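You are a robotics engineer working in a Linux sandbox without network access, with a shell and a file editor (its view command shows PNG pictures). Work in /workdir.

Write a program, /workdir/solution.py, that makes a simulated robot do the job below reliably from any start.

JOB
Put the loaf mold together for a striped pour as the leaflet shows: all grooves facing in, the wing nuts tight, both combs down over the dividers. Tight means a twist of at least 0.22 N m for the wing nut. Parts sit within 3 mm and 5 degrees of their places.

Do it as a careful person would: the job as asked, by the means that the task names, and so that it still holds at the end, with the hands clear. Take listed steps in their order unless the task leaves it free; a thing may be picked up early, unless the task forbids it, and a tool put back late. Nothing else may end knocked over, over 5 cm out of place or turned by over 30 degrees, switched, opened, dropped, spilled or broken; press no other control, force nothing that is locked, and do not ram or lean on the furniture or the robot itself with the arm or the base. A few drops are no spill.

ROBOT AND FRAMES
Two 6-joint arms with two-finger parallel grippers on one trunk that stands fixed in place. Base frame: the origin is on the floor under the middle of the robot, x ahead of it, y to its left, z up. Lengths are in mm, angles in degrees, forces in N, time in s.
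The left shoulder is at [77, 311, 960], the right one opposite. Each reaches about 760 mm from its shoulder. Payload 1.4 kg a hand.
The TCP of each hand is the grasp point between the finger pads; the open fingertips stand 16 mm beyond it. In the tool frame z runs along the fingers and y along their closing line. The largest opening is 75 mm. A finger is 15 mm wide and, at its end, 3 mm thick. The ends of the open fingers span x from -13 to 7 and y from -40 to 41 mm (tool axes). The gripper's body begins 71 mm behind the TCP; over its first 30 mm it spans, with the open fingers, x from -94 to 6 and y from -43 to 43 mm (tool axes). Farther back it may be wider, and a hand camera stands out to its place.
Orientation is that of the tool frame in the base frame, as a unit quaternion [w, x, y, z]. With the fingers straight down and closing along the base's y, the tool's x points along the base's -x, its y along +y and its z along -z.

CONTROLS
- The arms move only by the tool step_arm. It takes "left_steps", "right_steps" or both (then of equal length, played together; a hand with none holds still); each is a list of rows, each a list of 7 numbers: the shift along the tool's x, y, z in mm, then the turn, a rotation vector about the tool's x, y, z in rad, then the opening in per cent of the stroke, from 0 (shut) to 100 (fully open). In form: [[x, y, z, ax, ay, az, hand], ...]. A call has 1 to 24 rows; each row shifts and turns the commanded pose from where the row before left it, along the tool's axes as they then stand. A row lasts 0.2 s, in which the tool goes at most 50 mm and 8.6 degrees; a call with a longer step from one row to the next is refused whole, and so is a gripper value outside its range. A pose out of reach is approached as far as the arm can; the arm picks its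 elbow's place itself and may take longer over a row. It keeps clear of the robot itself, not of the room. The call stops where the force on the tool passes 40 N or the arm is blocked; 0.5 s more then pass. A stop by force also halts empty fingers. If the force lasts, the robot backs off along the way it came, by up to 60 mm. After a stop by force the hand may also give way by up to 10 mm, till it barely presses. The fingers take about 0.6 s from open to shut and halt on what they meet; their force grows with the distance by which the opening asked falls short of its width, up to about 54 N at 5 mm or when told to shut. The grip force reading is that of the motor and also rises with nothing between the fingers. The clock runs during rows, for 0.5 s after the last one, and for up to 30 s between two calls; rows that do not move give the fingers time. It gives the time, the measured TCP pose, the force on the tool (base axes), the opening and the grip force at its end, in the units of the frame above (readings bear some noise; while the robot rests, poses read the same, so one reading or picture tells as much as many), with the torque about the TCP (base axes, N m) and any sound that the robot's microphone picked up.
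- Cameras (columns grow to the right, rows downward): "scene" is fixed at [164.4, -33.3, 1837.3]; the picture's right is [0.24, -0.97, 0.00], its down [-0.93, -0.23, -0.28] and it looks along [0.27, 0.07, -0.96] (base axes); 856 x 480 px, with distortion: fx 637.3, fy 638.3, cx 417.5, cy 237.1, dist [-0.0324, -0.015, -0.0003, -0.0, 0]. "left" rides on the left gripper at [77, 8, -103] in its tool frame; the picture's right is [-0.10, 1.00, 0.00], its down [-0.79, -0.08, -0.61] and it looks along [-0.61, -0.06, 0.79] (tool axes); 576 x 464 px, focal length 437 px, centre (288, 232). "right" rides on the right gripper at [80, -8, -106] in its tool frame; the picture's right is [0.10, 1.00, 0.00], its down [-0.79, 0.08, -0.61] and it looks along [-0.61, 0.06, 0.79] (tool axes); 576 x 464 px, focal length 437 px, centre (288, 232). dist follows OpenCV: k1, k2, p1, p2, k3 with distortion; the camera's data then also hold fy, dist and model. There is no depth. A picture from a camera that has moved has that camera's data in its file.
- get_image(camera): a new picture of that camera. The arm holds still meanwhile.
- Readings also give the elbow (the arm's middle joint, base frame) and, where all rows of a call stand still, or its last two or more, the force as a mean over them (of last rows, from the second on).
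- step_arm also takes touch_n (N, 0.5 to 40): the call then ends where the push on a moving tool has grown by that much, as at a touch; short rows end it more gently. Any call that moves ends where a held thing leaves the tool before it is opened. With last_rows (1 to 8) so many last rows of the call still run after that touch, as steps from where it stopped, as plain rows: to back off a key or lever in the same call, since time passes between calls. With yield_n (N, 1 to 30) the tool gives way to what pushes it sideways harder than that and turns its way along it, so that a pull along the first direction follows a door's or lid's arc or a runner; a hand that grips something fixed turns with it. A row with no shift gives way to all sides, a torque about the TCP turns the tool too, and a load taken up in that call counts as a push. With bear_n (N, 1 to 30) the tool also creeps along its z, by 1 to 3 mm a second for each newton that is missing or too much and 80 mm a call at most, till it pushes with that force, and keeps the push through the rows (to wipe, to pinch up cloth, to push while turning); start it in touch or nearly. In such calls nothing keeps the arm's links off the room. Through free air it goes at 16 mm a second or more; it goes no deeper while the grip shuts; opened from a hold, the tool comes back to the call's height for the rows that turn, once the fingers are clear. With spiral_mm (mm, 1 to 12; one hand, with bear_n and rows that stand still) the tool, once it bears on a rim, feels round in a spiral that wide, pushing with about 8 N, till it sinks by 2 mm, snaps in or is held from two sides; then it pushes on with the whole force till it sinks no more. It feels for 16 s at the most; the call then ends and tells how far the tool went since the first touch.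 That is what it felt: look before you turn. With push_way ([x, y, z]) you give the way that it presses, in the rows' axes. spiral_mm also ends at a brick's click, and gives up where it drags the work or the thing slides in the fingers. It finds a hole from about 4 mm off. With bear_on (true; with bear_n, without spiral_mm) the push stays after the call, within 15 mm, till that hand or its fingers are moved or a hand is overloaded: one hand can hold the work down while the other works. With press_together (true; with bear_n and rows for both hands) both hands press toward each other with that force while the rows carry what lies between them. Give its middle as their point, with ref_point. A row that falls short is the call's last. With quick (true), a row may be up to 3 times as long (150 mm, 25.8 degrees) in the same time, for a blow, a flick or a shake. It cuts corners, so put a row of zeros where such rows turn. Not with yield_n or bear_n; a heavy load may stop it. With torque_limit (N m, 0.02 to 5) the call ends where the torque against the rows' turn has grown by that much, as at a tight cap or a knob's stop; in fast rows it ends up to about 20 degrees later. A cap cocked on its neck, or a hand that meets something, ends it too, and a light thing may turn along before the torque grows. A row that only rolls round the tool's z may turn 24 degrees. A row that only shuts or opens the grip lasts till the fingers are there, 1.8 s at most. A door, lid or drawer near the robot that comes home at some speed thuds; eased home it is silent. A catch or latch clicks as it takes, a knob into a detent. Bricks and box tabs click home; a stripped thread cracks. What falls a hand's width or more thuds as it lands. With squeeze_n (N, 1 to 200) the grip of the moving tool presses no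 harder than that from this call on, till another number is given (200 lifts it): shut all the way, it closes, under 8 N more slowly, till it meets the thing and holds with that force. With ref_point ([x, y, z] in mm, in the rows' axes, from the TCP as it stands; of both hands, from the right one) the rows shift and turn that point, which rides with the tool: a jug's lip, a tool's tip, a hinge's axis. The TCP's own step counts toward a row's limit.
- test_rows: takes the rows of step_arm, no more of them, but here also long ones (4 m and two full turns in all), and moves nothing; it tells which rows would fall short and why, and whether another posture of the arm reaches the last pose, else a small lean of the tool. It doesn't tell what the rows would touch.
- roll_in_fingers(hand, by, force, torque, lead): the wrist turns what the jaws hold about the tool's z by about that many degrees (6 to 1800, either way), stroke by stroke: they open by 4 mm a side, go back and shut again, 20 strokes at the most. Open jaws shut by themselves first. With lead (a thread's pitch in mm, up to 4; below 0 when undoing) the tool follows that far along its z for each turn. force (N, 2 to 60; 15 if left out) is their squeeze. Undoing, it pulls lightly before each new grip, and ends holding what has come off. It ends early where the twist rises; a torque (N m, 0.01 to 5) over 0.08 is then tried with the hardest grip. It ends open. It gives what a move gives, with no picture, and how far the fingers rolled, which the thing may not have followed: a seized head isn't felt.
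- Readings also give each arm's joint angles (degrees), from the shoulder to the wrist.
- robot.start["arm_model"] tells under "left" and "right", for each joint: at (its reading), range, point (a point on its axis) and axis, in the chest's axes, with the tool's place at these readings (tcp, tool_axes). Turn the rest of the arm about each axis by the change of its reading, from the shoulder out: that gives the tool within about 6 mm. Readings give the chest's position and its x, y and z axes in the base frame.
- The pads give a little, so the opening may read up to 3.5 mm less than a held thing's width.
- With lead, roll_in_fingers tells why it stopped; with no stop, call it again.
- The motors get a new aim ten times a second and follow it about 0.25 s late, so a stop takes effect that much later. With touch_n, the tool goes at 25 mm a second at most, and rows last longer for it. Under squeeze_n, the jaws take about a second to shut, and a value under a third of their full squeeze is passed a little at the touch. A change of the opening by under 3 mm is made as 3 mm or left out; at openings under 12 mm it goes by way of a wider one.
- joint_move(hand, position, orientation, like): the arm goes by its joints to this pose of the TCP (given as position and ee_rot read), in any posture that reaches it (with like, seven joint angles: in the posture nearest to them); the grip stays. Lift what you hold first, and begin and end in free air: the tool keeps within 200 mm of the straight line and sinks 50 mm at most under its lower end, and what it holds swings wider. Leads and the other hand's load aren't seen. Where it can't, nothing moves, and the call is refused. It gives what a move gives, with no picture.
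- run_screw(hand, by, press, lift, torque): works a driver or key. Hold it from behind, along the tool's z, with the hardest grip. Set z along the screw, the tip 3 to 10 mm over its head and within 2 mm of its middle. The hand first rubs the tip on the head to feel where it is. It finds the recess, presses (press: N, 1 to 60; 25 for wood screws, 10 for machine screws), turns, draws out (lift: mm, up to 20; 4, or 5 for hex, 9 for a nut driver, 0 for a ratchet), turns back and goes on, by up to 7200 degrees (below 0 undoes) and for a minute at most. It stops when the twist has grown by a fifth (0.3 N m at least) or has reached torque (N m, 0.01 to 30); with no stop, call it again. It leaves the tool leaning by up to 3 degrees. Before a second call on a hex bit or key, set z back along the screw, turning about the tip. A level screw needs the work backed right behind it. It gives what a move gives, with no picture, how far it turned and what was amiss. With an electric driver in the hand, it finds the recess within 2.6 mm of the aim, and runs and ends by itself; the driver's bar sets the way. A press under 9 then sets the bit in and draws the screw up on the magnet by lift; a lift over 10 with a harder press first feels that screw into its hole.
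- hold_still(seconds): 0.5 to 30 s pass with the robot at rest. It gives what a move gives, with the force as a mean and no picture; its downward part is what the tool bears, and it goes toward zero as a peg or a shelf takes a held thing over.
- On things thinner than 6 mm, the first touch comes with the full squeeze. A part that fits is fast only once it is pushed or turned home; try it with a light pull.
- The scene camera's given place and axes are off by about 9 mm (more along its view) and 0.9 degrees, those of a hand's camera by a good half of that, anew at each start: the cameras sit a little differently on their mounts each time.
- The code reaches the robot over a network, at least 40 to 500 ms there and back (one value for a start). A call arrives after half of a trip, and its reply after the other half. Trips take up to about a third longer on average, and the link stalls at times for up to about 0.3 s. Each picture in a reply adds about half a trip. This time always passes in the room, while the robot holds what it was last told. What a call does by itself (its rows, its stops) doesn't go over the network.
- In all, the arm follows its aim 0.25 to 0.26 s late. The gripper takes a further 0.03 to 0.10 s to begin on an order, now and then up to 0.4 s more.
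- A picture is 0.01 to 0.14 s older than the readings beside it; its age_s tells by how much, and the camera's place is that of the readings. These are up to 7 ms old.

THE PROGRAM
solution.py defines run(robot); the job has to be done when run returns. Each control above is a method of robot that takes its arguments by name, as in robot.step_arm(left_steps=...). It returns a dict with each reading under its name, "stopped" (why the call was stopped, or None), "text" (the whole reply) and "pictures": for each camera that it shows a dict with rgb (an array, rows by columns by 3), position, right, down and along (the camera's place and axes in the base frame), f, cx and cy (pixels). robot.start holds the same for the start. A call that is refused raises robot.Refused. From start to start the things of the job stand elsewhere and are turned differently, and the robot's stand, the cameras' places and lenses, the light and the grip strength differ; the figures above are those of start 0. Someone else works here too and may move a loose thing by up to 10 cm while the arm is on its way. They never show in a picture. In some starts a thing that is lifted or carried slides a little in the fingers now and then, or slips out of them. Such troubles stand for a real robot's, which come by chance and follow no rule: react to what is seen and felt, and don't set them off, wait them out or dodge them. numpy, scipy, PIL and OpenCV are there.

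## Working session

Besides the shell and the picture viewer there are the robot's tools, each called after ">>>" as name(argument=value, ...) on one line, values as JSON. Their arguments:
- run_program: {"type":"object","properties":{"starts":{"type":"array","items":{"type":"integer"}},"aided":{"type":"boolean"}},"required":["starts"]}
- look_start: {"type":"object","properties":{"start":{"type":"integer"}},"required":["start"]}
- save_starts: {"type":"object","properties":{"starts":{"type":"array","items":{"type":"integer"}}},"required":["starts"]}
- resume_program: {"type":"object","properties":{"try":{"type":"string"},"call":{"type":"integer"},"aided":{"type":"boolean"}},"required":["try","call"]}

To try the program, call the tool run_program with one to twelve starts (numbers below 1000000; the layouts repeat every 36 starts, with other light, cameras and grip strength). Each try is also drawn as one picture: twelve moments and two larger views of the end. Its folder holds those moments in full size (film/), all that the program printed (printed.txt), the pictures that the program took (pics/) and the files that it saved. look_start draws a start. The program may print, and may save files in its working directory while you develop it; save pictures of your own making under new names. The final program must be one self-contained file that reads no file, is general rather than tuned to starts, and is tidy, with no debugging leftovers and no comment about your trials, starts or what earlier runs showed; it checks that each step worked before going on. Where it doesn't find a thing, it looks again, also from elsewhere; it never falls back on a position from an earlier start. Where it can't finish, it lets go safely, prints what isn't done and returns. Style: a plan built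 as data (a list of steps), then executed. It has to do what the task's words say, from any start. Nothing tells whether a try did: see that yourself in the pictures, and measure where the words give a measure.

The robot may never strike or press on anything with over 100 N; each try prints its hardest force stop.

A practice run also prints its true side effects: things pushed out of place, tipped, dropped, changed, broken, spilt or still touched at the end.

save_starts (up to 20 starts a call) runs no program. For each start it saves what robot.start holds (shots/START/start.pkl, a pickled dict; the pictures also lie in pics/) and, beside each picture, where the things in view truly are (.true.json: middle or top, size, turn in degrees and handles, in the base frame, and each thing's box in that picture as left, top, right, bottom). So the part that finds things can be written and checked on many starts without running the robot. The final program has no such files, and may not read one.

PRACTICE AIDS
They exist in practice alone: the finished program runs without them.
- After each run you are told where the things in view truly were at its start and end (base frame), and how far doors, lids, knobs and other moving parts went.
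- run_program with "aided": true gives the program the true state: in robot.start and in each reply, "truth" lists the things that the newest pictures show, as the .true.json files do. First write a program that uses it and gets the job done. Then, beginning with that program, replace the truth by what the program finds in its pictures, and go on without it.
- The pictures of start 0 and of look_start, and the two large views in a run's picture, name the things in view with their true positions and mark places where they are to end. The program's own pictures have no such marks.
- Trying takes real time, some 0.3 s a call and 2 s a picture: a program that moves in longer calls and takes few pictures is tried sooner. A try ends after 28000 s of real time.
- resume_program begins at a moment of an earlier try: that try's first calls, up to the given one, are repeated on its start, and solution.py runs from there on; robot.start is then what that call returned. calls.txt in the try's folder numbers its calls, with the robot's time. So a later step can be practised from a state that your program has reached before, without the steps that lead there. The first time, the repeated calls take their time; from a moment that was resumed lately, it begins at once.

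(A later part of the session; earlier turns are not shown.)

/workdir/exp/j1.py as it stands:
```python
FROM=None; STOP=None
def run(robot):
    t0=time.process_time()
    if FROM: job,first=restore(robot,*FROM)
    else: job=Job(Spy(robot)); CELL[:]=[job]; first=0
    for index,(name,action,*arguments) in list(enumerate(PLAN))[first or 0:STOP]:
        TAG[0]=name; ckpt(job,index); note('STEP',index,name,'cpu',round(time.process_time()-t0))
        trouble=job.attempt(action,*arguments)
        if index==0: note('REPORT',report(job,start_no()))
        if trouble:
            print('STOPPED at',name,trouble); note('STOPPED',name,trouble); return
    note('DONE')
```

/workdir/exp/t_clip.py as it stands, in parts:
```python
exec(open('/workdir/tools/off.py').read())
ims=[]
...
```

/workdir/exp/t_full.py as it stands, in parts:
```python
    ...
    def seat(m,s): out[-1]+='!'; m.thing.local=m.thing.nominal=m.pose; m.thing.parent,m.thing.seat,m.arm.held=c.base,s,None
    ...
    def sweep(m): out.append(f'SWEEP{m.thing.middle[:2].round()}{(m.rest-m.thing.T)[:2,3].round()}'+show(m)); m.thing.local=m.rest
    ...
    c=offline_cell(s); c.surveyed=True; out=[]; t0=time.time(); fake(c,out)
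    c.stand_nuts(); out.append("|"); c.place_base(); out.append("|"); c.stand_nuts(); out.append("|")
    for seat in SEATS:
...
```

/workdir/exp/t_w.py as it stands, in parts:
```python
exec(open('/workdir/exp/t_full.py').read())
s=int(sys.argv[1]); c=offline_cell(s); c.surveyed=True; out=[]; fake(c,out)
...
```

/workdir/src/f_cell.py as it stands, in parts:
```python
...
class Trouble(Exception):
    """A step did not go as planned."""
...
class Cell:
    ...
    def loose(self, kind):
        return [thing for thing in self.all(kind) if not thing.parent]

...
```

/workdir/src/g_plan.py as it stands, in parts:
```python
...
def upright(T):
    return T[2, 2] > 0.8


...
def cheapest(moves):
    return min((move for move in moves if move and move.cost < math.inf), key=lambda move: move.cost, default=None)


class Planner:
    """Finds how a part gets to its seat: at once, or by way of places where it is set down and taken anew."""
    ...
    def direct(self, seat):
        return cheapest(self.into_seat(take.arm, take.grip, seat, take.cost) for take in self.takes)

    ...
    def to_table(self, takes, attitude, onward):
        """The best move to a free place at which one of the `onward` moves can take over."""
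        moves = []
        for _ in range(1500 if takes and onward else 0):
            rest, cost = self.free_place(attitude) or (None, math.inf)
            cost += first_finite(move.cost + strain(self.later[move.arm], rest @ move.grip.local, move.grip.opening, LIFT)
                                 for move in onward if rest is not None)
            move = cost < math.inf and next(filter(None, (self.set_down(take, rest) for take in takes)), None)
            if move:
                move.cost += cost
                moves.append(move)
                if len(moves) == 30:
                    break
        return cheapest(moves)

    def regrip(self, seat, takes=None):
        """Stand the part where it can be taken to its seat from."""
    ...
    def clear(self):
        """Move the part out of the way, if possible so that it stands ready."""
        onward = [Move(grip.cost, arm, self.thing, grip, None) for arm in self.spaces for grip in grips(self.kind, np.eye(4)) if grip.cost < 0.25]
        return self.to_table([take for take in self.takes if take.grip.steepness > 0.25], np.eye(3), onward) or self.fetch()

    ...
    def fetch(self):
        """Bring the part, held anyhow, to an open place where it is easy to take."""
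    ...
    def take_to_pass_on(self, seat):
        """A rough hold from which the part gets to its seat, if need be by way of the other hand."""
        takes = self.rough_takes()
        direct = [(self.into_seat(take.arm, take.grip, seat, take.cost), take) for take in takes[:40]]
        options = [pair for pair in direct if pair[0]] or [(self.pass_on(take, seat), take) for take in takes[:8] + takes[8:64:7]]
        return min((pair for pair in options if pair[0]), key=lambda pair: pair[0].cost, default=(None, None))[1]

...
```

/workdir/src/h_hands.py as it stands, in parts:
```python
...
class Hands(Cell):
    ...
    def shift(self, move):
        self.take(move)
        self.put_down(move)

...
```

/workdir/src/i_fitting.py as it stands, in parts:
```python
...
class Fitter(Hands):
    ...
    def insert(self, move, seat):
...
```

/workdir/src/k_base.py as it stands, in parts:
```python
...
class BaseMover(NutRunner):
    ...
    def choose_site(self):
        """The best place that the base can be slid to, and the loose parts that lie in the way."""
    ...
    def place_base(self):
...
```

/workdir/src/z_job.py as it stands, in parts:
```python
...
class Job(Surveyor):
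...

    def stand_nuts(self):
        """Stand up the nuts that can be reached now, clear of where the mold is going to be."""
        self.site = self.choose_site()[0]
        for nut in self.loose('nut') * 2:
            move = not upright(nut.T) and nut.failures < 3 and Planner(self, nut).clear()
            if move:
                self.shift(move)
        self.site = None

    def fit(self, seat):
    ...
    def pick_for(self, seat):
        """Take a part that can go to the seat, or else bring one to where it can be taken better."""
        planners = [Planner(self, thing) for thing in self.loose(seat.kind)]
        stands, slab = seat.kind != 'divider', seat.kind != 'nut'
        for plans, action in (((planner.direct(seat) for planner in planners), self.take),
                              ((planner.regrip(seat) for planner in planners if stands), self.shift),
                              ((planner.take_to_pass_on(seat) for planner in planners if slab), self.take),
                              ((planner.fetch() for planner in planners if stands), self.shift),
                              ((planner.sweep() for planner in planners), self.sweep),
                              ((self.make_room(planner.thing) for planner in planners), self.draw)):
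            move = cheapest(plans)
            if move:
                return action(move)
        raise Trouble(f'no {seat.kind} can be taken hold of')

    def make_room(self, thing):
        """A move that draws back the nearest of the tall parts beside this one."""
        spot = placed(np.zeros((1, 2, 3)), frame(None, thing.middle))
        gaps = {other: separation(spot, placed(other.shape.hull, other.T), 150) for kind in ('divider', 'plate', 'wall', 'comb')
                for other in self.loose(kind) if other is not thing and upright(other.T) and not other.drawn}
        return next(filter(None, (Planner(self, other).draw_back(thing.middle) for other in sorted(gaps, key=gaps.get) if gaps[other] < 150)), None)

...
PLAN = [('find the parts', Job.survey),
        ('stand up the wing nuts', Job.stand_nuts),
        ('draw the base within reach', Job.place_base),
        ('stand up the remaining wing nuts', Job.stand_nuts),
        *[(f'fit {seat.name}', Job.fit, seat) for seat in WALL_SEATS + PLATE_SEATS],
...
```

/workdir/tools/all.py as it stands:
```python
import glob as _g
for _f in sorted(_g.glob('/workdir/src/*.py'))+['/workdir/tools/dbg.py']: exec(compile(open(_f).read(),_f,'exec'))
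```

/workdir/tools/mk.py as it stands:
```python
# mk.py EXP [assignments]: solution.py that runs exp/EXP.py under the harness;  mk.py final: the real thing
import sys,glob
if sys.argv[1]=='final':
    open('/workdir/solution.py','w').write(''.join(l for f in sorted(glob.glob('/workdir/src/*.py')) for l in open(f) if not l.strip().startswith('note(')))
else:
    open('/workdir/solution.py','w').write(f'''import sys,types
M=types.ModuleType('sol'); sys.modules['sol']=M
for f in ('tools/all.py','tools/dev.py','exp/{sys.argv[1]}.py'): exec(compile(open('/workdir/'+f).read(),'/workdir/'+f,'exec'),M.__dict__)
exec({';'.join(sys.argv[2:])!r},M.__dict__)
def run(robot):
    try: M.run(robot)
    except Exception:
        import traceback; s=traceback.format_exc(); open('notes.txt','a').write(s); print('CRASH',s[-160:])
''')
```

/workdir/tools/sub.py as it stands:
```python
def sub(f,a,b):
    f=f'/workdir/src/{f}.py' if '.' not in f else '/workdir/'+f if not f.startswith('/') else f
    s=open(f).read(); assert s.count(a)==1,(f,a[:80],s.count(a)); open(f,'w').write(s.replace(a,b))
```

```bash
cd /workdir; python - <<'E'
import sys; sys.path.insert(0,'/workdir/tools')
from sub import sub
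sub('g_plan','''        for _ in range(1500 if takes and onward else 0):''','''        for count in range(15000 if takes and onward else 0):''')
sub('g_plan','''                moves.append(move)
                if len(moves) == 30:
                    break
        return cheapest(moves)

    def regrip''','''                moves.append(move)
            if len(moves) * (1 + count / 1500) > 30:
                break
        return cheapest(moves)

    def regrip''')
sub('z_job','''    def stand_nuts(self):
        """Stand up the nuts that can be reached now, clear of where the mold is going to be."""
        self.site = self.choose_site()[0]
        for nut in self.loose('nut') * 2:
            move = not upright(nut.T) and nut.failures < 3 and Planner(self, nut).clear()
            if move:
                self.shift(move)
        self.site = None
''','''    def first_of(self, *options):
        """Of (plans, action) pairs, carry out the first that has a plan, with its best one. False if none has."""
        for plans, action in options:
            move = cheapest(plans)
            if move:
                action(move)
                return True
        return False

    def ways_to_free(self, planners):
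        return ((planner.sweep() for planner in planners), self.sweep), ((self.make_room(planner.thing) for planner in planners), self.draw)

    def stand_nuts(self, hemmed_in_too):
        """Stand up the nuts, clear of where the mold is going to be."""
        self.site = self.choose_site()[0]
        for _ in range(16):
            planners = [Planner(self, nut) for nut in self.loose('nut') if not upright(nut.T) and nut.failures < 4]
            if not self.first_of(*[(map(Planner.clear, [planner]), self.shift) for planner in planners],
                                 *self.ways_to_free(planners if hemmed_in_too else [])):
                break
        self.site = None
''')
sub('z_job','''        for plans, action in (((planner.direct(seat) for planner in planners), self.take),
                              ((planner.regrip(seat) for planner in planners if stands), self.shift),
                              ((planner.take_to_pass_on(seat) for planner in planners if slab), self.take),
                              ((planner.fetch() for planner in planners if stands), self.shift),
                              ((planner.sweep() for planner in planners), self.sweep),
                              ((self.make_room(planner.thing) for planner in planners), self.draw)):
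            move = cheapest(plans)
            if move:
                return action(move)
        raise Trouble(f'no {seat.kind} can be taken hold of')
''','''        if not self.first_of(((planner.direct(seat) for planner in planners), self.take),
                             ((planner.regrip(seat) for planner in planners if stands), self.shift),
                             ((planner.take_to_pass_on(seat) for planner in planners if slab), self.take),
                             ((planner.fetch() for planner in planners if stands), self.shift),
                             *self.ways_to_free(planners)):
            raise Trouble(f'no {seat.kind} can be taken hold of')
''')
sub('z_job',"('stand up the wing nuts', Job.stand_nuts),","('stand up the wing nuts', Job.stand_nuts, False),")
sub('z_job',"('stand up the remaining wing nuts', Job.stand_nuts),","('stand up the remaining wing nuts', Job.stand_nuts, True),")
sub('exp/t_full.py','''c.stand_nuts(); out.append("|"); c.place_base(); out.append("|"); c.stand_nuts();''','''c.stand_nuts(False); out.append("|"); c.place_base(); out.append("|"); c.stand_nuts(True);''')
E
(timeout 570 python exp/t_full.py '[0,8,13,20,24]' > /tmp/a.txt 2>&1 &) ; timeout 570 python exp/t_full.py '[30,33,35,4,2]' >/tmp/b.txt 2>&1; sleep 35; cat /tmp/a.txt /tmp/b.txt | sed 's/n[lr][0-9]*([0-9]*)>/n>/g; s/n[lr][0-9]*([0-9]*)!/n!/g'
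```

```text
0 [360. 111.] 1 n> n> n> n> n> n> | | DRAWd[-74.   0.] DRAWd[-74.   0.] n> n> | wl12(4)! wl16(4)! pl12(3)! pl20(10)> pl4(4)! n! n! n! n! dr28(5)! dr32(6)! dr24(6)! cr20(6)! cr32(7)! 21s
8 [360.  -4.] 0 n> n> n> n> n> n> | | | wl12(3)! wl16(4)! pl4(8)> pl8(3)! pl32(5)! n! n! n! n! dr12(4)! dr8(5)! dr16(5)! cr16(5)! cr16(5)! 16s
13 [370. -11.] 0 n> n> n> n> | | | wl8(9)> wl8(3)! wl21(5)H(15)! pl4(9)> pl8(3)! pl32(5)! n! n! n! ? dr16(4)! dr16(5)! dr16(5)! cr16(5)! cr16(5)! 16s
20 [360. -30.] 0 n> n> n> n> | | SWEEP[ 223. -322.][ -1. -73.]r18(12) n> n> | wl20(5)! wl12(3)! pl36(6)! pl4(8)> pl4(3)! n! n! n! n! dr12(3)! dr12(5)! dr8(5)! cr12(5)! cr16(5)! 16s
24 [370. 145.] 0 n> n> n> n> n> | | SWEEP[225. 111.][  9. -56.]l15(10) n> | wl8(3)! wl12(4)! pl4(8)> pl4(3)! pl12(3)! n! n! n! n! dl20(4)! dr32(6)! dl28(6)! cr8(10)> cl16(5)! cr28(7)! 18s
30 [360.  31.] 0 n> n> n> | | DRAWd[74.  0.] DRAWd[74.  0.] n> n> | wl12(3)! wl12(4)! pl8(8)> pl4(3)! pl16(4)! n! n! n! ? dr12(4)! dr12(5)! dr20(6)! cr16(5)! cr16(5)! 22s
33 [400.  10.] 2 n> n> n> n> n> | | DRAWd[-74.   1.] SWEEP[ 657. -116.][-45.  25.]r45(23) n> | wl24(5)! wl35(7)H(7)! pl32(5)! pl28(10)> pl8(4)! n! n! n! n! dr16(4)! dr24(6)! dr20(6)! cr20(6)! cr20(6)! 45s
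35 [400.  15.] 3 n> n> n> n> n> n> n> n> | | | wl36(6)! wl16(10)> wl8(3)! pl28(5)! pl28(10)> pl8(3)! n! n! n! n! dr20(4)! dr24(6)! dr24(6)! cr20(6)! cr24(6)! 15s
4 [390.  33.] 3 n> n> n> n> n> n> n> n> | | | wl20(4)! wl49(6)H(8)! pl24(4)! pl28(11)> pl8(4)! n! n! n! n! dr24(4)! dr24(6)! dr24(6)! cr20(6)! cr24(6)! 22s
2 [360. 140.] 0 n> n> n> n> n> | | | wl4(4)! wl8(3)! pl4(8)> pl8(3)! pl12(3)! n! n! n> n! ? dl20(4)! dr28(6)! dl28(6)! cr40(9)! cr24(6)! 18s
```

```bash
cd /workdir
python tools/mk.py j1; cat solution.py | head -20; du -sh runs; df -h /workdir | tail -1
```

```text
import sys,types
M=types.ModuleType('sol'); sys.modules['sol']=M
for f in ('tools/all.py','tools/dev.py','exp/j1.py'): exec(compile(open('/workdir/'+f).read(),'/workdir/'+f,'exec'),M.__dict__)
exec('',M.__dict__)
def run(robot):
    try: M.run(robot)
    except Exception:
        import traceback; s=traceback.format_exc(); open('notes.txt','a').write(s); print('CRASH',s[-160:])
11G	runs
/dev/vda        252G   12G   70G  15% /
```

>>> run_program(starts=[108,109,110,111,112,113,114,115,116,117,118,119])

```text
start 108: the program ran to its end; ended at 1226 s after 553 calls; force stops 0; side effects: none; picture: runs/029_start108/film.png
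truly, at the start (base frame, mm): mold base middle [456.0, 103.0, 789.0], turned 27.0 degrees; long wall middle [508.0, 485.0, 783.0], turned -177.0 degrees; grooved end plate middle [547.0, 346.0, 783.0], turned -91.0 degrees; long wall middle [484.0, 420.0, 783.0], turned -1.0 degrees; grooved end plate middle [417.0, 349.0, 783.0], turned -91.0 degrees; divider middle [506.0, -113.0, 790.0], turned 0.0 degrees; divider middle [506.0, -153.0, 790.0], turned 0.0 degrees; divider middle [506.0, -193.0, 790.0], turned 0.0 degrees; spacer comb middle [521.0, -250.0, 767.0], turned -90.0 degrees; spacer comb middle [521.0, -295.0, 767.0], turned -90.0 degrees; wing nut middle [496.0, -351.0, 747.0], turned 34.0 degrees; wing nut middle [321.0, -348.0, 747.0], turned 76.0 degrees; wing nut middle [324.0, -178.0, 747.0], turned 73.0 degrees; mold wall board middle [483.0, 392.0, 750.0], turned -91.0 degrees; mold divider board middle [481.0, -210.0, 754.0], turned -90.0 degrees
truly, at the end (base frame, mm): mold base middle [357.0, 103.0, 789.0], turned 82.0 degrees; long wall middle [508.0, 485.0, 783.0], turned -177.0 degrees; grooved end plate middle [547.0, 346.0, 783.0], turned -91.0 degrees; long wall middle [484.0, 420.0, 783.0], turned -1.0 degrees; grooved end plate middle [417.0, 349.0, 783.0], turned -91.0 degrees; divider middle [506.0, -113.0, 790.0], turned 0.0 degrees; divider middle [506.0, -153.0, 790.0], turned 0.0 degrees; divider middle [506.0, -193.0, 790.0], turned 0.0 degrees; spacer comb middle [521.0, -250.0, 767.0], turned -90.0 degrees; spacer comb middle [521.0, -295.0, 767.0], turned -90.0 degrees; wing nut middle [333.0, -430.0, 749.0], turned -67.0 degrees; wing nut middle [372.0, -306.0, 757.0], turned -178.0 degrees; wing nut middle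 [642.0, -183.0, 747.0], turned -111.0 degrees; wing nut middle [505.0, -446.0, 749.0], turned -16.0 degrees; mold divider board middle [481.0, -210.0, 754.0], turned -90.0 degrees; mold wall board middle [483.0, 392.0, 750.0], turned -91.0 degrees
CRASH                                                       ~~~~~^~~~~~~~~~~~~~~~~~~~~~~~~~~~~~~~~
TypeError: can't multiply sequence by non-int of type 'numpy.bool'

start 109: the program ran to its end; ended at 925 s after 380 calls; force stops 0; side effects: none; picture: runs/029_start109/film.png
truly, at the start (base frame, mm): mold base middle [458.0, -57.0, 789.0], turned -85.0 degrees; long wall middle [451.0, 415.0, 780.0], turned 51.0 degrees; grooved end plate middle [496.0, 195.0, 783.0], turned -90.0 degrees; long wall middle [431.0, 268.0, 783.0], turned 0.0 degrees; grooved end plate middle [366.0, 195.0, 783.0], turned -90.0 degrees; divider middle [465.0, -269.0, 790.0], turned 0.0 degrees; divider middle [465.0, -309.0, 790.0], turned 0.0 degrees; divider middle [465.0, -349.0, 790.0], turned 0.0 degrees; spacer comb middle [480.0, -406.0, 767.0], turned -90.0 degrees; spacer comb middle [480.0, -451.0, 767.0], turned -90.0 degrees; wing nut middle [421.0, -237.0, 747.0], turned -103.0 degrees; wing nut middle [362.0, -494.0, 747.0], turned 170.0 degrees; wing nut middle [324.0, -156.0, 747.0], turned 45.0 degrees; wing nut middle [265.0, -442.0, 747.0], turned 136.0 degrees; mold divider board middle [440.0, -366.0, 754.0], turned -90.0 degrees; mold wall board middle [431.0, 240.0, 750.0], turned -90.0 degrees
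truly, at the end (base frame, mm): mold base middle [425.0, -43.0, 789.0], turned -79.0 degrees; long wall middle [451.0, 415.0, 780.0], turned 51.0 degrees; grooved end plate middle [496.0, 195.0, 783.0], turned -90.0 degrees; long wall middle [431.0, 268.0, 783.0], turned 0.0 degrees; grooved end plate middle [366.0, 195.0, 783.0], turned -90.0 degrees; divider middle [465.0, -269.0, 790.0], turned 0.0 degrees; divider middle [465.0, -309.0, 790.0], turned 0.0 degrees; divider middle [465.0, -349.0, 790.0], turned 0.0 degrees; spacer comb middle [480.0, -406.0, 767.0], turned -90.0 degrees; spacer comb middle [480.0, -451.0, 767.0], turned -90.0 degrees; wing nut middle [342.0, -474.0, 757.0], turned 178.0 degrees; wing nut middle [352.0, -411.0, 757.0], turned 154.0 degrees; wing nut middle [273.0, -291.0, 746.0], turned -17.0 degrees; wing nut middle [285.0, 485.0, 749.0], turned -118.0 degrees; mold divider board middle [440.0, -366.0, 754.0], turned -90.0 degrees; mold wall board middle [431.0, 240.0, 750.0], turned -90.0 degrees
CRASH                                                       ~~~~~^~~~~~~~~~~~~~~~~~~~~~~~~~~~~~~~~
TypeError: can't multiply sequence by non-int of type 'numpy.bool'

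start 110: the program ran to its end; ended at 2630 s after 1096 calls; force stops 0; side effects: none; picture: runs/029_start110/film.png
truly, at the start (base frame, mm): mold base middle [414.0, 138.0, 789.0], turned -80.0 degrees; long wall middle [405.0, 600.0, 781.0], turned 136.0 degrees; grooved end plate middle [446.0, 395.0, 783.0], turned -90.0 degrees; long wall middle [381.0, 468.0, 783.0], turned 0.0 degrees; grooved end plate middle [316.0, 395.0, 783.0], turned -90.0 degrees; divider middle [406.0, -63.0, 790.0], turned 0.0 degrees; divider middle [406.0, -103.0, 790.0], turned 0.0 degrees; divider middle [406.0, -143.0, 790.0], turned 0.0 degrees; spacer comb middle [421.0, -200.0, 767.0], turned -90.0 degrees; spacer comb middle [421.0, -245.0, 767.0], turned -90.0 degrees; wing nut middle [269.0, -295.0, 746.0], turned 2.0 degrees; wing nut middle [230.0, -41.0, 747.0], turned -76.0 degrees; wing nut middle [214.0, -248.0, 747.0], turned -37.0 degrees; wing nut middle [465.0, -303.0, 747.0], turned -105.0 degrees; mold divider board middle [381.0, -160.0, 754.0], turned -90.0 degrees; mold wall board middle [381.0, 440.0, 750.0], turned -90.0 degrees
truly, at the end (base frame, mm): mold base middle [361.0, 141.0, 789.0], turned -85.0 degrees; long wall middle [405.0, 600.0, 781.0], turned 136.0 degrees; grooved end plate middle [446.0, 395.0, 783.0], turned -90.0 degrees; long wall middle [381.0, 468.0, 783.0], turned 0.0 degrees; grooved end plate middle [316.0, 395.0, 783.0], turned -90.0 degrees; divider middle [423.0, -66.0, 790.0], turned 9.0 degrees; divider middle [429.0, -105.0, 790.0], turned 9.0 degrees; divider middle [436.0, -145.0, 790.0], turned 9.0 degrees; spacer comb middle [459.0, -198.0, 767.0], turned -81.0 degrees; spacer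 comb middle [466.0, -243.0, 767.0], turned -81.0 degrees; wing nut middle [343.0, -257.0, 757.0], turned 157.0 degrees; wing nut middle [458.0, -360.0, 749.0], turned 100.0 degrees; wing nut middle [370.0, -395.0, 749.0], turned 112.0 degrees; wing nut middle [233.0, -364.0, 749.0], turned -47.0 degrees; mold wall board middle [381.0, 440.0, 750.0], turned -90.0 degrees; mold divider board middle [414.0, -165.0, 754.0], turned -81.0 degrees
CRASH                                                       ~~~~~^~~~~~~~~~~~~~~~~~~~~~~~~~~~~~~~~
TypeError: can't multiply sequence by non-int of type 'numpy.bool'

start 111: the program ran to its end; ended at 1642 s after 672 calls; force stops 0; side effects: none; picture: runs/029_start111/film.png
truly, at the start (base frame, mm): mold base middle [465.0, -25.0, 789.0], turned -91.0 degrees; long wall middle [458.0, 498.0, 780.0], turned -48.0 degrees; grooved end plate middle [542.0, 283.0, 783.0], turned -94.0 degrees; long wall middle [427.0, 356.0, 783.0], turned -173.0 degrees; grooved end plate middle [413.0, 292.0, 783.0], turned -94.0 degrees; divider middle [478.0, -223.0, 790.0], turned 4.0 degrees; divider middle [481.0, -262.0, 790.0], turned 4.0 degrees; divider middle [484.0, -302.0, 790.0], turned 4.0 degrees; spacer comb middle [503.0, -358.0, 767.0], turned -86.0 degrees; spacer comb middle [506.0, -403.0, 767.0], turned -86.0 degrees; wing nut middle [624.0, -45.0, 747.0], turned -71.0 degrees; wing nut middle [295.0, -153.0, 747.0], turned 34.0 degrees; wing nut middle [387.0, -494.0, 747.0], turned 165.0 degrees; wing nut middle [481.0, -491.0, 747.0], turned -152.0 degrees; mold wall board middle [481.0, 333.0, 750.0], turned -94.0 degrees; mold divider board middle [460.0, -321.0, 754.0], turned -86.0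 degrees
truly, at the end (base frame, mm): mold base middle [440.0, -24.0, 789.0], turned -87.0 degrees; long wall middle [458.0, 498.0, 780.0], turned -48.0 degrees; grooved end plate middle [542.0, 283.0, 783.0], turned -94.0 degrees; long wall middle [427.0, 356.0, 783.0], turned -173.0 degrees; grooved end plate middle [413.0, 292.0, 783.0], turned -94.0 degrees; divider middle [478.0, -223.0, 790.0], turned 4.0 degrees; divider middle [481.0, -262.0, 790.0], turned 4.0 degrees; divider middle [484.0, -302.0, 790.0], turned 4.0 degrees; spacer comb middle [503.0, -358.0, 767.0], turned -86.0 degrees; spacer comb middle [506.0, -403.0, 767.0], turned -86.0 degrees; wing nut middle [648.0, -40.0, 747.0], turned -121.0 degrees; wing nut middle [330.0, -62.0, 746.0], turned -3.0 degrees; wing nut middle [361.0, -415.0, 757.0], turned 140.0 degrees; wing nut middle [325.0, -490.0, 749.0], turned -38.0 degrees; mold wall board middle [481.0, 333.0, 750.0], turned -94.0 degrees; loaf mold leaflet middle [793.0, 20.0, 873.0], turned -85.0 degrees
CRASH                                                       ~~~~~^~~~~~~~~~~~~~~~~~~~~~~~~~~~~~~~~
TypeError: can't multiply sequence by non-int of type 'numpy.bool'

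start 112: the program ran to its end; ended at 1374 s after 619 calls; force stops 0; side effects: none; picture: runs/029_start112/film.png
truly, at the start (base frame, mm): mold base middle [502.0, 29.0, 789.0], turned 17.0 degrees; long wall middle [503.0, 548.0, 751.0], turned -168.0 degrees; grooved end plate middle [591.0, 324.0, 783.0], turned -87.0 degrees; long wall middle [523.0, 394.0, 783.0], turned 3.0 degrees; grooved end plate middle [461.0, 318.0, 783.0], turned -87.0 degrees; divider middle [560.0, -164.0, 790.0], turned 0.0 degrees; divider middle [560.0, -204.0, 790.0], turned 0.0 degrees; divider middle [560.0, -244.0, 790.0], turned 0.0 degrees; spacer comb middle [574.0, -300.0, 767.0], turned -90.0 degrees; spacer comb middle [574.0, -345.0, 767.0], turned -90.0 degrees; wing nut middle [621.0, -388.0, 750.0], turned -93.0 degrees; wing nut middle [457.0, -294.0, 755.0], turned 142.0 degrees; wing nut middle [378.0, -184.0, 747.0], turned -155.0 degrees; wing nut middle [471.0, -392.0, 747.0], turned 150.0 degrees; mold wall board middle [524.0, 366.0, 750.0], turned -87.0 degrees; mold divider board middle [535.0, -260.0, 754.0], turned -90.0 degrees
truly, at the end (base frame, mm): mold base middle [388.0, 28.0, 789.0], turned 83.0 degrees; long wall middle [503.0, 548.0, 751.0], turned -168.0 degrees; grooved end plate middle [591.0, 324.0, 783.0], turned -87.0 degrees; long wall middle [523.0, 394.0, 783.0], turned 3.0 degrees; grooved end plate middle [461.0, 318.0, 783.0], turned -87.0 degrees; divider middle [560.0, -163.0, 790.0], turned 0.0 degrees; divider middle [560.0, -203.0, 790.0], turned 0.0 degrees; divider middle [560.0, -243.0, 790.0], turned 0.0 degrees; spacer comb middle [575.0, -300.0, 767.0], turned -90.0 degrees; spacer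 comb middle [574.0, -345.0, 767.0], turned -90.0 degrees; wing nut middle [420.0, -504.0, 749.0], turned -51.0 degrees; wing nut middle [423.0, -324.0, 757.0], turned 169.0 degrees; wing nut middle [395.0, -417.0, 749.0], turned -173.0 degrees; mold wall board middle [524.0, 366.0, 750.0], turned -87.0 degrees; mold divider board middle [535.0, -260.0, 754.0], turned -90.0 degrees
CRASH                                                       ~~~~~^~~~~~~~~~~~~~~~~~~~~~~~~~~~~~~~~
TypeError: can't multiply sequence by non-int of type 'numpy.bool'

start 113: the program ran to its end; ended at 2560 s after 937 calls; force stops 0; side effects: mo nut on the floor; picture: runs/029_start113/film.png
truly, at the start (base frame, mm): mold base middle [514.0, 127.0, 789.0], turned -81.0 degrees; long wall middle [443.0, 553.0, 783.0], turned 173.0 degrees; grooved end plate middle [550.0, 416.0, 783.0], turned -85.0 degrees; long wall middle [478.0, 483.0, 783.0], turned 5.0 degrees; grooved end plate middle [420.0, 404.0, 783.0], turned -85.0 degrees; divider middle [512.0, -65.0, 790.0], turned -1.0 degrees; divider middle [512.0, -105.0, 790.0], turned -1.0 degrees; divider middle [511.0, -145.0, 790.0], turned -1.0 degrees; spacer comb middle [525.0, -202.0, 767.0], turned -91.0 degrees; spacer comb middle [524.0, -247.0, 767.0], turned -91.0 degrees; wing nut middle [367.0, 99.0, 747.0], turned -127.0 degrees; wing nut middle [321.0, -256.0, 747.0], turned -81.0 degrees; wing nut middle [471.0, -318.0, 747.0], turned -79.0 degrees; wing nut middle [298.0, -122.0, 747.0], turned -122.0 degrees; mold divider board middle [486.0, -161.0, 754.0], turned -91.0 degrees; mold wall board middle [481.0, 455.0, 750.0], turned -85.0 degrees
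truly, at the end (base frame, mm): mold base middle [374.0, 139.0, 789.0], turned -92.0 degrees; long wall middle [443.0, 553.0, 783.0], turned 173.0 degrees; grooved end plate middle [550.0, 416.0, 783.0], turned -85.0 degrees; long wall middle [478.0, 483.0, 783.0], turned 5.0 degrees; divider middle [512.0, -65.0, 790.0], turned -1.0 degrees; divider middle [512.0, -105.0, 790.0], turned -1.0 degrees; divider middle [511.0, -145.0, 790.0], turned -1.0 degrees; spacer comb middle [525.0, -202.0, 767.0], turned -91.0 degrees; spacer comb middle [524.0, -247.0, 767.0], turned -91.0 degrees; wing nut middle [451.0, -361.0, 749.0], turned 108.0 degrees; wing nut middle [376.0, -204.0, 757.0], turned -178.0 degrees; wing nut middle [345.0, -366.0, 749.0], turned -7.0 degrees; wing nut middle [246.0, -285.0, 6.0], turned -172.0 degrees; loaf mold leaflet middle [791.0, 196.0, 873.0], turned -88.0 degrees; mold wall board middle [481.0, 455.0, 750.0], turned -85.0 degrees; mold divider board middle [486.0, -161.0, 754.0], turned -91.0 degrees
STOPPED at stand up the remaining wing nuts cannot find every nut

start 114: the program ran to its end; ended at 556 s after 242 calls; force stops 0; side effects: none; picture: runs/029_start114/film.png
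truly, at the start (base frame, mm): mold base middle [434.0, 97.0, 789.0], turned -15.0 degrees; long wall middle [385.0, 650.0, 775.0], turned -30.0 degrees; grooved end plate middle [494.0, 383.0, 783.0], turned -91.0 degrees; long wall middle [431.0, 458.0, 783.0], turned -1.0 degrees; grooved end plate middle [365.0, 386.0, 783.0], turned -91.0 degrees; divider middle [456.0, -63.0, 790.0], turned 0.0 degrees; divider middle [456.0, -103.0, 790.0], turned 0.0 degrees; divider middle [456.0, -143.0, 790.0], turned 0.0 degrees; spacer comb middle [471.0, -200.0, 767.0], turned -90.0 degrees; spacer comb middle [471.0, -245.0, 767.0], turned -90.0 degrees; wing nut middle [274.0, 267.0, 747.0], turned -12.0 degrees; wing nut middle [272.0, -76.0, 746.0], turned 158.0 degrees; wing nut middle [366.0, -349.0, 747.0], turned -144.0 degrees; wing nut middle [523.0, -320.0, 747.0], turned 158.0 degrees; mold divider board middle [431.0, -160.0, 754.0], turned -90.0 degrees; mold wall board middle [431.0, 430.0, 750.0], turned -91.0 degrees
truly, at the end (base frame, mm): mold base middle [382.0, 162.0, 789.0], turned -13.0 degrees; long wall middle [385.0, 650.0, 775.0], turned -30.0 degrees; grooved end plate middle [494.0, 383.0, 783.0], turned -91.0 degrees; long wall middle [431.0, 458.0, 783.0], turned -1.0 degrees; grooved end plate middle [365.0, 386.0, 783.0], turned -91.0 degrees; divider middle [456.0, -63.0, 790.0], turned 0.0 degrees; divider middle [456.0, -103.0, 790.0], turned 0.0 degrees; divider middle [456.0, -143.0, 790.0], turned 0.0 degrees; spacer comb middle [471.0, -200.0, 767.0], turned -90.0 degrees; spacer comb middle [471.0, -245.0, 767.0], turned -90.0 degrees; wing nut middle [413.0, -396.0, 749.0], turned 3.0 degrees; wing nut middle [342.0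, -325.0, 749.0], turned -146.0 degrees; wing nut middle [327.0, -236.0, 757.0], turned 175.0 degrees; wing nut middle [286.0, -378.0, 749.0], turned 73.0 degrees; mold divider board middle [431.0, -160.0, 754.0], turned -90.0 degrees; mold wall board middle [431.0, 430.0, 750.0], turned -91.0 degrees
CRASH                                                       ~~~~~^~~~~~~~~~~~~~~~~~~~~~~~~~~~~~~~~
TypeError: can't multiply sequence by non-int of type 'numpy.bool'

start 115: the program ran to its end; ended at 1087 s after 459 calls; force stops 0; side effects: none; picture: runs/029_start115/film.png
truly, at the start (base frame, mm): mold base middle [436.0, 16.0, 789.0], turned -93.0 degrees; long wall middle [472.0, 475.0, 780.0], turned 26.0 degrees; grooved end plate middle [498.0, 275.0, 783.0], turned -82.0 degrees; long wall middle [437.0, 330.0, 783.0], turned -173.0 degrees; grooved end plate middle [369.0, 257.0, 783.0], turned -82.0 degrees; divider middle [456.0, -213.0, 790.0], turned 0.0 degrees; divider middle [456.0, -253.0, 790.0], turned 0.0 degrees; divider middle [456.0, -293.0, 790.0], turned 0.0 degrees; spacer comb middle [471.0, -350.0, 767.0], turned -90.0 degrees; spacer comb middle [471.0, -395.0, 767.0], turned -90.0 degrees; wing nut middle [282.0, -390.0, 749.0], turned -27.0 degrees; wing nut middle [265.0, -168.0, 747.0], turned -96.0 degrees; wing nut middle [354.0, -454.0, 747.0], turned -93.0 degrees; wing nut middle [407.0, -179.0, 747.0], turned 40.0 degrees; mold wall board middle [428.0, 310.0, 750.0], turned -82.0 degrees; mold divider board middle [431.0, -310.0, 754.0], turned -90.0 degrees
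truly, at the end (base frame, mm): mold base middle [370.0, -8.0, 789.0], turned -93.0 degrees; long wall middle [472.0, 475.0, 780.0], turned 26.0 degrees; grooved end plate middle [498.0, 275.0, 783.0], turned -82.0 degrees; long wall middle [437.0, 330.0, 783.0], turned -173.0 degrees; grooved end plate middle [369.0, 257.0, 783.0], turned -82.0 degrees; divider middle [456.0, -213.0, 790.0], turned 0.0 degrees; divider middle [456.0, -253.0, 790.0], turned 0.0 degrees; divider middle [456.0, -293.0, 790.0], turned 0.0 degrees; spacer comb middle [471.0, -350.0, 767.0], turned -90.0 degrees; spacer comb middle [471.0, -395.0, 767.0], turned -90.0 degrees; wing nut middle [332.0, -380.0, 757.0], turned 171.0 degrees; wing nut middle [461.0, -472.0, 749.0], turned 163.0 degrees; wing nut middle [315.0, -506.0, 747.0], turned -68.0 degrees; wing nut middle [407.0, -179.0, 747.0], turned 40.0 degrees; mold divider board middle [431.0, -310.0, 754.0], turned -90.0 degrees; mold wall board middle [428.0, 310.0, 750.0], turned -82.0 degrees
CRASH                                                       ~~~~~^~~~~~~~~~~~~~~~~~~~~~~~~~~~~~~~~
TypeError: can't multiply sequence by non-int of type 'numpy.bool'

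start 116: the program ran to its end; ended at 2077 s after 795 calls; force stops 0; side effects: none; picture: runs/029_start116/film.png
truly, at the start (base frame, mm): mold base middle [439.0, 12.0, 789.0], turned -83.0 degrees; long wall middle [384.0, 439.0, 780.0], turned -164.0 degrees; grooved end plate middle [449.0, 256.0, 783.0], turned -87.0 degrees; long wall middle [381.0, 326.0, 783.0], turned 3.0 degrees; grooved end plate middle [320.0, 250.0, 783.0], turned -87.0 degrees; divider middle [420.0, -210.0, 790.0], turned 0.0 degrees; divider middle [420.0, -250.0, 790.0], turned 0.0 degrees; divider middle [420.0, -290.0, 790.0], turned 0.0 degrees; spacer comb middle [435.0, -347.0, 767.0], turned -90.0 degrees; spacer comb middle [434.0, -392.0, 767.0], turned -90.0 degrees; wing nut middle [272.0, -79.0, 747.0], turned 137.0 degrees; wing nut middle [205.0, -440.0, 747.0], turned -155.0 degrees; wing nut middle [215.0, -221.0, 747.0], turned 67.0 degrees; wing nut middle [309.0, -484.0, 747.0], turned 174.0 degrees; mold divider board middle [395.0, -307.0, 754.0], turned -90.0 degrees; mold wall board middle [382.0, 298.0, 750.0], turned -87.0 degrees
truly, at the end (base frame, mm): mold base middle [358.0, -5.0, 789.0], turned -84.0 degrees; long wall middle [384.0, 439.0, 780.0], turned -164.0 degrees; grooved end plate middle [449.0, 256.0, 783.0], turned -87.0 degrees; long wall middle [381.0, 326.0, 783.0], turned 3.0 degrees; grooved end plate middle [320.0, 250.0, 783.0], turned -87.0 degrees; divider middle [428.0, -219.0, 790.0], turned 7.0 degrees; divider middle [433.0, -258.0, 790.0], turned 7.0 degrees; divider middle [440.0, -297.0, 790.0], turned 7.0 degrees; spacer comb middle [460.0, -353.0, 767.0], turned -83.0 degrees; spacer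 comb middle [466.0, -397.0, 767.0], turned -83.0 degrees; wing nut middle [404.0, -490.0, 749.0], turned 87.0 degrees; wing nut middle [288.0, -469.0, 746.0], turned -34.0 degrees; wing nut middle [326.0, -266.0, 757.0], turned 100.0 degrees; wing nut middle [300.0, -498.0, 749.0], turned -172.0 degrees; mold divider board middle [416.0, -318.0, 754.0], turned -83.0 degrees; mold wall board middle [382.0, 298.0, 750.0], turned -87.0 degrees
STOPPED at stand up the remaining wing nuts cannot find every divider

start 117: the program ran to its end; ended at 462 s after 228 calls; force stops 0; side effects: none; picture: runs/029_start117/film.png
truly, at the start (base frame, mm): mold base middle [427.0, 71.0, 789.0], turned -88.0 degrees; long wall middle [373.0, 574.0, 780.0], turned 33.0 degrees; grooved end plate middle [444.0, 359.0, 783.0], turned -89.0 degrees; long wall middle [346.0, 402.0, 783.0], turned 0.0 degrees; grooved end plate middle [314.0, 357.0, 783.0], turned -89.0 degrees; divider middle [406.0, -113.0, 790.0], turned 0.0 degrees; divider middle [406.0, -153.0, 790.0], turned 0.0 degrees; divider middle [406.0, -193.0, 790.0], turned 0.0 degrees; spacer comb middle [421.0, -250.0, 767.0], turned -90.0 degrees; spacer comb middle [421.0, -295.0, 767.0], turned -90.0 degrees; wing nut middle [216.0, -364.0, 747.0], turned -169.0 degrees; wing nut middle [197.0, -148.0, 747.0], turned 80.0 degrees; wing nut middle [315.0, -248.0, 755.0], turned -172.0 degrees; wing nut middle [213.0, 7.0, 747.0], turned 124.0 degrees; mold divider board middle [381.0, -210.0, 754.0], turned -90.0 degrees; mold wall board middle [379.0, 403.0, 750.0], turned -89.0 degrees
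truly, at the end (base frame, mm): mold base middle [349.0, 107.0, 789.0], turned -88.0 degrees; long wall middle [373.0, 574.0, 780.0], turned 33.0 degrees; grooved end plate middle [444.0, 359.0, 783.0], turned -89.0 degrees; long wall middle [346.0, 402.0, 783.0], turned 0.0 degrees; grooved end plate middle [314.0, 357.0, 783.0], turned -89.0 degrees; divider middle [406.0, -113.0, 790.0], turned 0.0 degrees; divider middle [406.0, -153.0, 790.0], turned 0.0 degrees; divider middle [406.0, -193.0, 790.0], turned 0.0 degrees; spacer comb middle [422.0, -250.0, 767.0], turned -90.0 degrees; spacer comb middle [421.0, -295.0, 767.0], turned -90.0 degrees; wing nut middle [266.0, -292.0, 757.0], turned -163.0 degrees; wing nut middle [315.0, -449.0, 749.0], turned -28.0 degrees; wing nut middle [233.0, -421.0, 749.0], turned -10.0 degrees; wing nut middle [471.0, -403.0, 749.0], turned 59.0 degrees; mold wall board middle [379.0, 403.0, 750.0], turned -89.0 degrees; mold divider board middle [381.0, -210.0, 754.0], turned -90.0 degrees
CRASH                                                       ~~~~~^~~~~~~~~~~~~~~~~~~~~~~~~~~~~~~~~
TypeError: can't multiply sequence by non-int of type 'numpy.bool'

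start 118: the program ran to its end; ended at 548 s after 228 calls; force stops 0; side effects: none; picture: runs/029_start118/film.png
truly, at the start (base frame, mm): mold base middle [545.0, 28.0, 789.0], turned -92.0 degrees; long wall middle [456.0, 225.0, 783.0], turned -174.0 degrees; grooved end plate middle [543.0, 302.0, 783.0], turned -87.0 degrees; long wall middle [475.0, 371.0, 783.0], turned 3.0 degrees; grooved end plate middle [414.0, 295.0, 783.0], turned -87.0 degrees; divider middle [507.0, -167.0, 790.0], turned -6.0 degrees; divider middle [504.0, -207.0, 790.0], turned -6.0 degrees; divider middle [500.0, -247.0, 790.0], turned -6.0 degrees; spacer comb middle [509.0, -305.0, 767.0], turned -96.0 degrees; spacer comb middle [504.0, -350.0, 767.0], turned -96.0 degrees; wing nut middle [362.0, 96.0, 747.0], turned 23.0 degrees; wing nut middle [391.0, -358.0, 755.0], turned 114.0 degrees; wing nut middle [373.0, 6.0, 747.0], turned 143.0 degrees; wing nut middle [331.0, -37.0, 747.0], turned -101.0 degrees; mold divider board middle [473.0, -261.0, 754.0], turned -96.0 degrees; mold wall board middle [476.0, 343.0, 750.0], turned -87.0 degrees
truly, at the end (base frame, mm): mold base middle [386.0, 22.0, 787.0], turned 179.0 degrees; long wall middle [456.0, 225.0, 783.0], turned -174.0 degrees; grooved end plate middle [543.0, 302.0, 783.0], turned -87.0 degrees; long wall middle [475.0, 371.0, 783.0], turned 3.0 degrees; grooved end plate middle [414.0, 295.0, 783.0], turned -87.0 degrees; divider middle [507.0, -167.0, 790.0], turned -6.0 degrees; divider middle [500.0, -247.0, 790.0], turned -6.0 degrees; spacer comb middle [509.0, -305.0, 767.0], turned -96.0 degrees; spacer comb middle [504.0, -350.0, 767.0], turned -96.0 degrees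; wing nut middle [381.0, 147.0, 746.0], turned -53.0 degrees; wing nut middle [360.0, -327.0, 757.0], turned -167.0 degrees; wing nut middle [436.0, 520.0, 749.0], turned 115.0 degrees; mold divider board middle [473.0, -261.0, 754.0], turned -96.0 degrees; mold wall board middle [476.0, 343.0, 750.0], turned -87.0 degrees; loaf mold leaflet middle [762.0, 76.0, 873.0], turned -94.0 degrees
CRASH                                                       ~~~~~^~~~~~~~~~~~~~~~~~~~~~~~~~~~~~~~~
TypeError: can't multiply sequence by non-int of type 'numpy.bool'

start 119: the program ran to its end; ended at 678 s after 356 calls; force stops 0; side effects: none; picture: runs/029_start119/film.png
truly, at the start (base frame, mm): mold base middle [560.0, 113.0, 789.0], turned -90.0 degrees; long wall middle [515.0, 584.0, 780.0], turned 29.0 degrees; grooved end plate middle [592.0, 398.0, 783.0], turned -82.0 degrees; long wall middle [480.0, 443.0, 783.0], turned -6.0 degrees; grooved end plate middle [463.0, 379.0, 783.0], turned -82.0 degrees; divider middle [556.0, -113.0, 790.0], turned 0.0 degrees; divider middle [556.0, -153.0, 790.0], turned 0.0 degrees; divider middle [556.0, -193.0, 790.0], turned 0.0 degrees; spacer comb middle [571.0, -295.0, 767.0], turned -90.0 degrees; wing nut middle [357.0, -344.0, 747.0], turned 51.0 degrees; wing nut middle [410.0, 67.0, 747.0], turned -104.0 degrees; wing nut middle [389.0, -116.0, 749.0], turned 86.0 degrees; wing nut middle [556.0, -363.0, 747.0], turned 77.0 degrees; mold wall board middle [521.0, 433.0, 750.0], turned -82.0 degrees; mold divider board middle [531.0, -210.0, 754.0], turned -90.0 degrees
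truly, at the end (base frame, mm): mold base middle [397.0, 139.0, 789.0], turned -92.0 degrees; long wall middle [515.0, 584.0, 780.0], turned 29.0 degrees; grooved end plate middle [592.0, 398.0, 783.0], turned -82.0 degrees; long wall middle [480.0, 443.0, 783.0], turned -6.0 degrees; grooved end plate middle [463.0, 379.0, 783.0], turned -82.0 degrees; divider middle [556.0, -113.0, 790.0], turned 0.0 degrees; divider middle [556.0, -153.0, 790.0], turned 0.0 degrees; divider middle [556.0, -193.0, 790.0], turned 0.0 degrees; spacer comb middle [571.0, -295.0, 767.0], turned -90.0 degrees; wing nut middle [438.0, -381.0, 749.0], turned 15.0 degrees; wing nut middle [431.0, -293.0, 757.0], turned 87.0 degrees; wing nut middle [370.0, -418.0, 749.0], turned -23.0 degrees; wing nut middle [529.0, -379.0, 749.0], turned -136.0 degrees; mold wall board middle [521.0, 433.0, 750.0], turned -82.0 degrees; mold divider board middle [531.0, -210.0, 754.0], turned -90.0 degrees
CRASH                                                       ~~~~~^~~~~~~~~~~~~~~~~~~~~~~~~~~~~~~~~
TypeError: can't multiply sequence by non-int of type 'numpy.bool'
```

```bash
cd /workdir; tail -8 runs/029_start117/notes.txt; for s in 108 109 110 111 112 113 114 115 116 117 118 119; do echo "== $s: $(grep STEP runs/029_start$s/notes.txt | awk '{printf "%s ",$1}') $(grep REPORT runs/029_start$s/notes.txt | cut -c1-150)"; grep TROUBLE runs/029_start$s/notes.txt | sed 's/^\[[0-9]*\] TROUBLE//' | cut -c1-60 | sort | uniq -c | tr '\n' ';'; echo; done
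```

```text
    ~~~~~~~~~~^^^^^^^^^^^^^^^^^^^^^^^
  File "/workdir/src/h_hands.py", line 174, in grasp
    self.come_in(arm, thing, grip)
    ~~~~~~~~~~~~^^^^^^^^^^^^^^^^^^
  File "/workdir/src/h_hands.py", line 163, in come_in
    for back in [LIFT - 10 * (thing.kind == 'nut')] * (start > LIFT) + [18] * (grip.opening < grip.width + 8) + [8, 0]:
                                                                       ~~~~~^~~~~~~~~~~~~~~~~~~~~~~~~~~~~~~~~
TypeError: can't multiply sequence by non-int of type 'numpy.bool'
== 108: [0] [417] [532] [551]  [417] REPORT [off 11] plate:0/0F +leaflet[759. 135.] table 262.5,-542.5
      3  cannot find every nut;
== 109: [0] [60] [168] [186] [378]  [60] REPORT [off 13] table 217.5,-687.5
      2  lost sight of a nut;      2  missed the grip on a nut;      1  the hand is blocked at a nut;
== 110: [0] [58] [134] [152] [316]  [58] REPORT [off 1] comb:3/6 nut:1/30 NO-leaflet[643. 136.] +nut[ 215. -248.] table 182.5,-487.5
      7  cannot find every divider;      1  lost sight of a nut;
== 111: [0] [540] [639] [658] [670]  [540] REPORT [off 5] table 277.5,-637.5
      3  cannot find every nut;      2  lost sight of a nut;      3  missed the grip on a nut;
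== 112: [0] [411] [556] [575] [617]  [411] REPORT [off 12] +leaflet[805.   3.] table 307.5,-592.5
      1  a straight move leads out of reach;      3  cannot find every nut;      2  missed the grip on a nut;
== 113: [0] [53] [112] [130]  [53] REPORT [off 1] +leaflet[769. 196.] +board[480. 456.] table 277.5,-487.5
      7  cannot find every nut;      2  lost sight of a nut;      1  missed the grip on a nut;
== 114: [0] [82] [169] [187] [240]  [82] REPORT [off 3] nut:1/30 table 227.5,-492.5
      1  lost sight of a nut;
== 115: [0] [90] [153] [172]  [90] REPORT [off 8] wall:1/5 table 232.5,-632.5
      1  a straight move leads out of reach;      5  lost sight of a nut;      2  missed the grip on a nut;      1  the hand is blocked at a nut;
== 116: [0] [41] [127] [145]  [41] REPORT [off 3] wall:2/8 +leaflet[670. -27.] table 182.5,-637.5
      5  cannot find every divider;      6  lost sight of a nut;      1  missed the grip on a nut;      1  the hand is blocked at a nut;
== 117: [0] [59] [156] [174] [226]  [59] REPORT [off 9] +leaflet[639. 166.] table 182.5,-527.5

== 118: [0] [67] [140] [159] [226]  [67] REPORT [off 14] divider:3/5 +leaflet[730.  87.] table 267.5,-582.5
      2  lost sight of a nut;      1  missed the grip on a nut;
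== 119: [0] [92] [210] [228] [354]  [92] REPORT [off 4] wall:1/5 +leaflet[814.  29.] table 317.5,-542.5
      1  a place is out of reach;      4  lost sight of a nut;
```

```bash
cd /workdir; python - <<'E'
import sys; sys.path.insert(0,'/workdir/tools')
from sub import sub
sub('h_hands','''        for back in [LIFT - 10 * (thing.kind == 'nut')] * (start > LIFT) + [18] * (grip.opening < grip.width + 8) + [8, 0]:
''','''        stops = [25 if thing.kind == 'nut' else LIFT, *([18] if grip.opening < grip.width + 8 else []), 8, 0]
        for back in stops[0 if start > LIFT else 1:]:
''')
E
grep -n "\] \* \|) \* \[" src/*.py | grep -v "np\.\|\[1, 1, 0\]" | head; tools/n 29_108 0 200 130 | grep -v votes | cut -c1-110 | awk '{k=$2$3$4; if(k!=p)print; p=k}' | head -70
```

```text
src/a_kin.py:143:    p1 = p0 + R0[:, 0] * 20
src/a_kin.py:145:    p2 = p1 + R1[:, 2] * UPPER
src/a_kin.py:149:    p4 = p3 - R3[:, 2] * WRIST
src/c_fit.py:29:            score = sum(w * hist[int(round(CHROMA[c][0] * 100)) + 60 + i, int(round(CHROMA[c][1] * 100)) + 70 + j]
src/c_fit.py:171:        P = edges[e, 0] + span[e] * along[:, None]
src/c_fit.py:209:        line = self.uv[:, None] + self.across[:, None] * t[None, :, None]
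src/d_belief.py:72:        bend[1:5] += self.errors[self.SAG] * self.torques(q)
src/f_cell.py:215:        return self.send({arm: [(arm.aim, opening)] * 4}, **options)
src/g_plan.py:241:            R = rot(rng.normal(0, [0.3, 0.4, 0.6])) @ axes_zy(SIDE[giver.hand] * Y, -Z) @ axes_zy(apart_from, a + b + rng.normal(0, 0.1, 3)).T
src/h_hands.py:129:            self.send({arm: [(arm.aim, 0.0)] * 8}, squeeze_n=6)
[0] STEP 0 find the parts cpu 0
[1] found base [452.19 106.85 788.99] 28 1.0 0.97 219 3
[4] examine base [452.19 106.85 790.99]
[20] found plate [539.32 349.93 780.77] 178 1.0 0.97 75 2
[20] found plate [408.43 351.6 781.33] 178 1.0 0.99 60 1
[22] found nut [ 486.7 -348.12 751.33] 35 -0.07 1.0 38 0
[24] cover ['divider', 'comb', 'wall', 'board', 'nut']
[26] examine board [403.63 469.44 756. ]
[28] found wall [472.92 421.76 783.91] -2 1.0 0.92 193 1
[28] examine wall [452.63 487.46 787. ]
[30] found wall [497.85 487.18 783.12] -177 1.0 0.96 180 1
[30] cover ['divider', 'comb', 'board', 'nut']
[33] examine comb [ 477.57 -254.6 771. ]
[35] found divider [ 459.82 -192.27 791.8 ] 1 1.0 0.9 104 24
[35] found divider [499. -97.35 782.7 ] 179 1.0 0.94 106 4
[35] found comb [ 511.93 -294.2 767.79] 179 1.0 0.99 130 2
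[35] examine divider [ 414.44 -193.61 792. ]
[38] dropped divider [ 457.15 -194.38 790.59]
[38] found divider [ 493.39 -154.35 790.84] 180 1.0 0.98 151 3
[38] found board [ 467.56 -211.07 744.03] 180 1.0 0.97 123 30
[38] cover ['board', 'nut']
[40] examine board [416.67 318.56 756. ]
[43] found board [473.21 391.23 744.02] -2 1.0 0.98 136 9
[43] examine nut [806.36 76.47 761.6 ]
[46] cover ['nut']
[48] examine nut [ 940.69 -258.48 761.6 ]
[51] examine nut [688. 130.95 761.6 ]
[54] cover ['nut']
[56] examine nut [ 940.15 -251.28 761.6 ]
[59] examine nut [689.52 122.34 761.6 ]
[62] cover ['nut']
[64] examine nut [ 627.22 -195.76 761.6 ]
[70] cover ['nut']
[72] examine nut [805.44 75.82 761.6 ]
[75] examine nut [ 410.57 -153.88 761.6 ]
[77] cover ['nut']
[80] examine nut [ 410.57 -153.88 761.6 ]
[82] examine nut [942.25 699.14 761.6 ]
[85] cover ['nut']
[88] examine nut [942.25 699.14 761.6 ]
[92] examine nut [813.87 264.73 761.6 ]
[95] cover ['nut']
[97] examine nut [937.5 154.8 761.6]
[103] cover ['nut']
[105] examine nut [356.32 351.69 761.6 ]
[107] examine nut [269.65 404.86 761.6 ]
[109] cover ['nut']
[112] examine nut [ 941.37 -521.55 761.6 ]
[118] cover ['nut']
[120] examine nut [720.32 -54.31 761.6 ]
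[126] cover ['nut']
[128] examine nut [824.73 139.37 761.6 ]
[134] cover ['nut']
[136] examine nut [943.38 410.8 761.6 ]
[142] TROUBLE cannot find every nut
[142] RECOVER cannot find every nut []
[154] cover ['nut']
[156] examine nut [ 636.35 -189.25 761.6 ]
[159] examine nut [689.85 134.79 761.6 ]
[162] cover ['nut']
[164] examine nut [ 627.72 -195.47 761.6 ]
[167] examine nut [689.97 136.33 761.6 ]
[170] cover ['nut']
[172] examine nut [ 940.4 -240.98 761.6 ]
[178] cover ['nut']
[180] examine nut [271.43 682.65 761.6 ]
[183] examine nut [943.38 410.8 761.6 ]
[186] cover ['nut']
[188] examine nut [875.27 50.03 761.6 ]
[194] cover ['nut']
```

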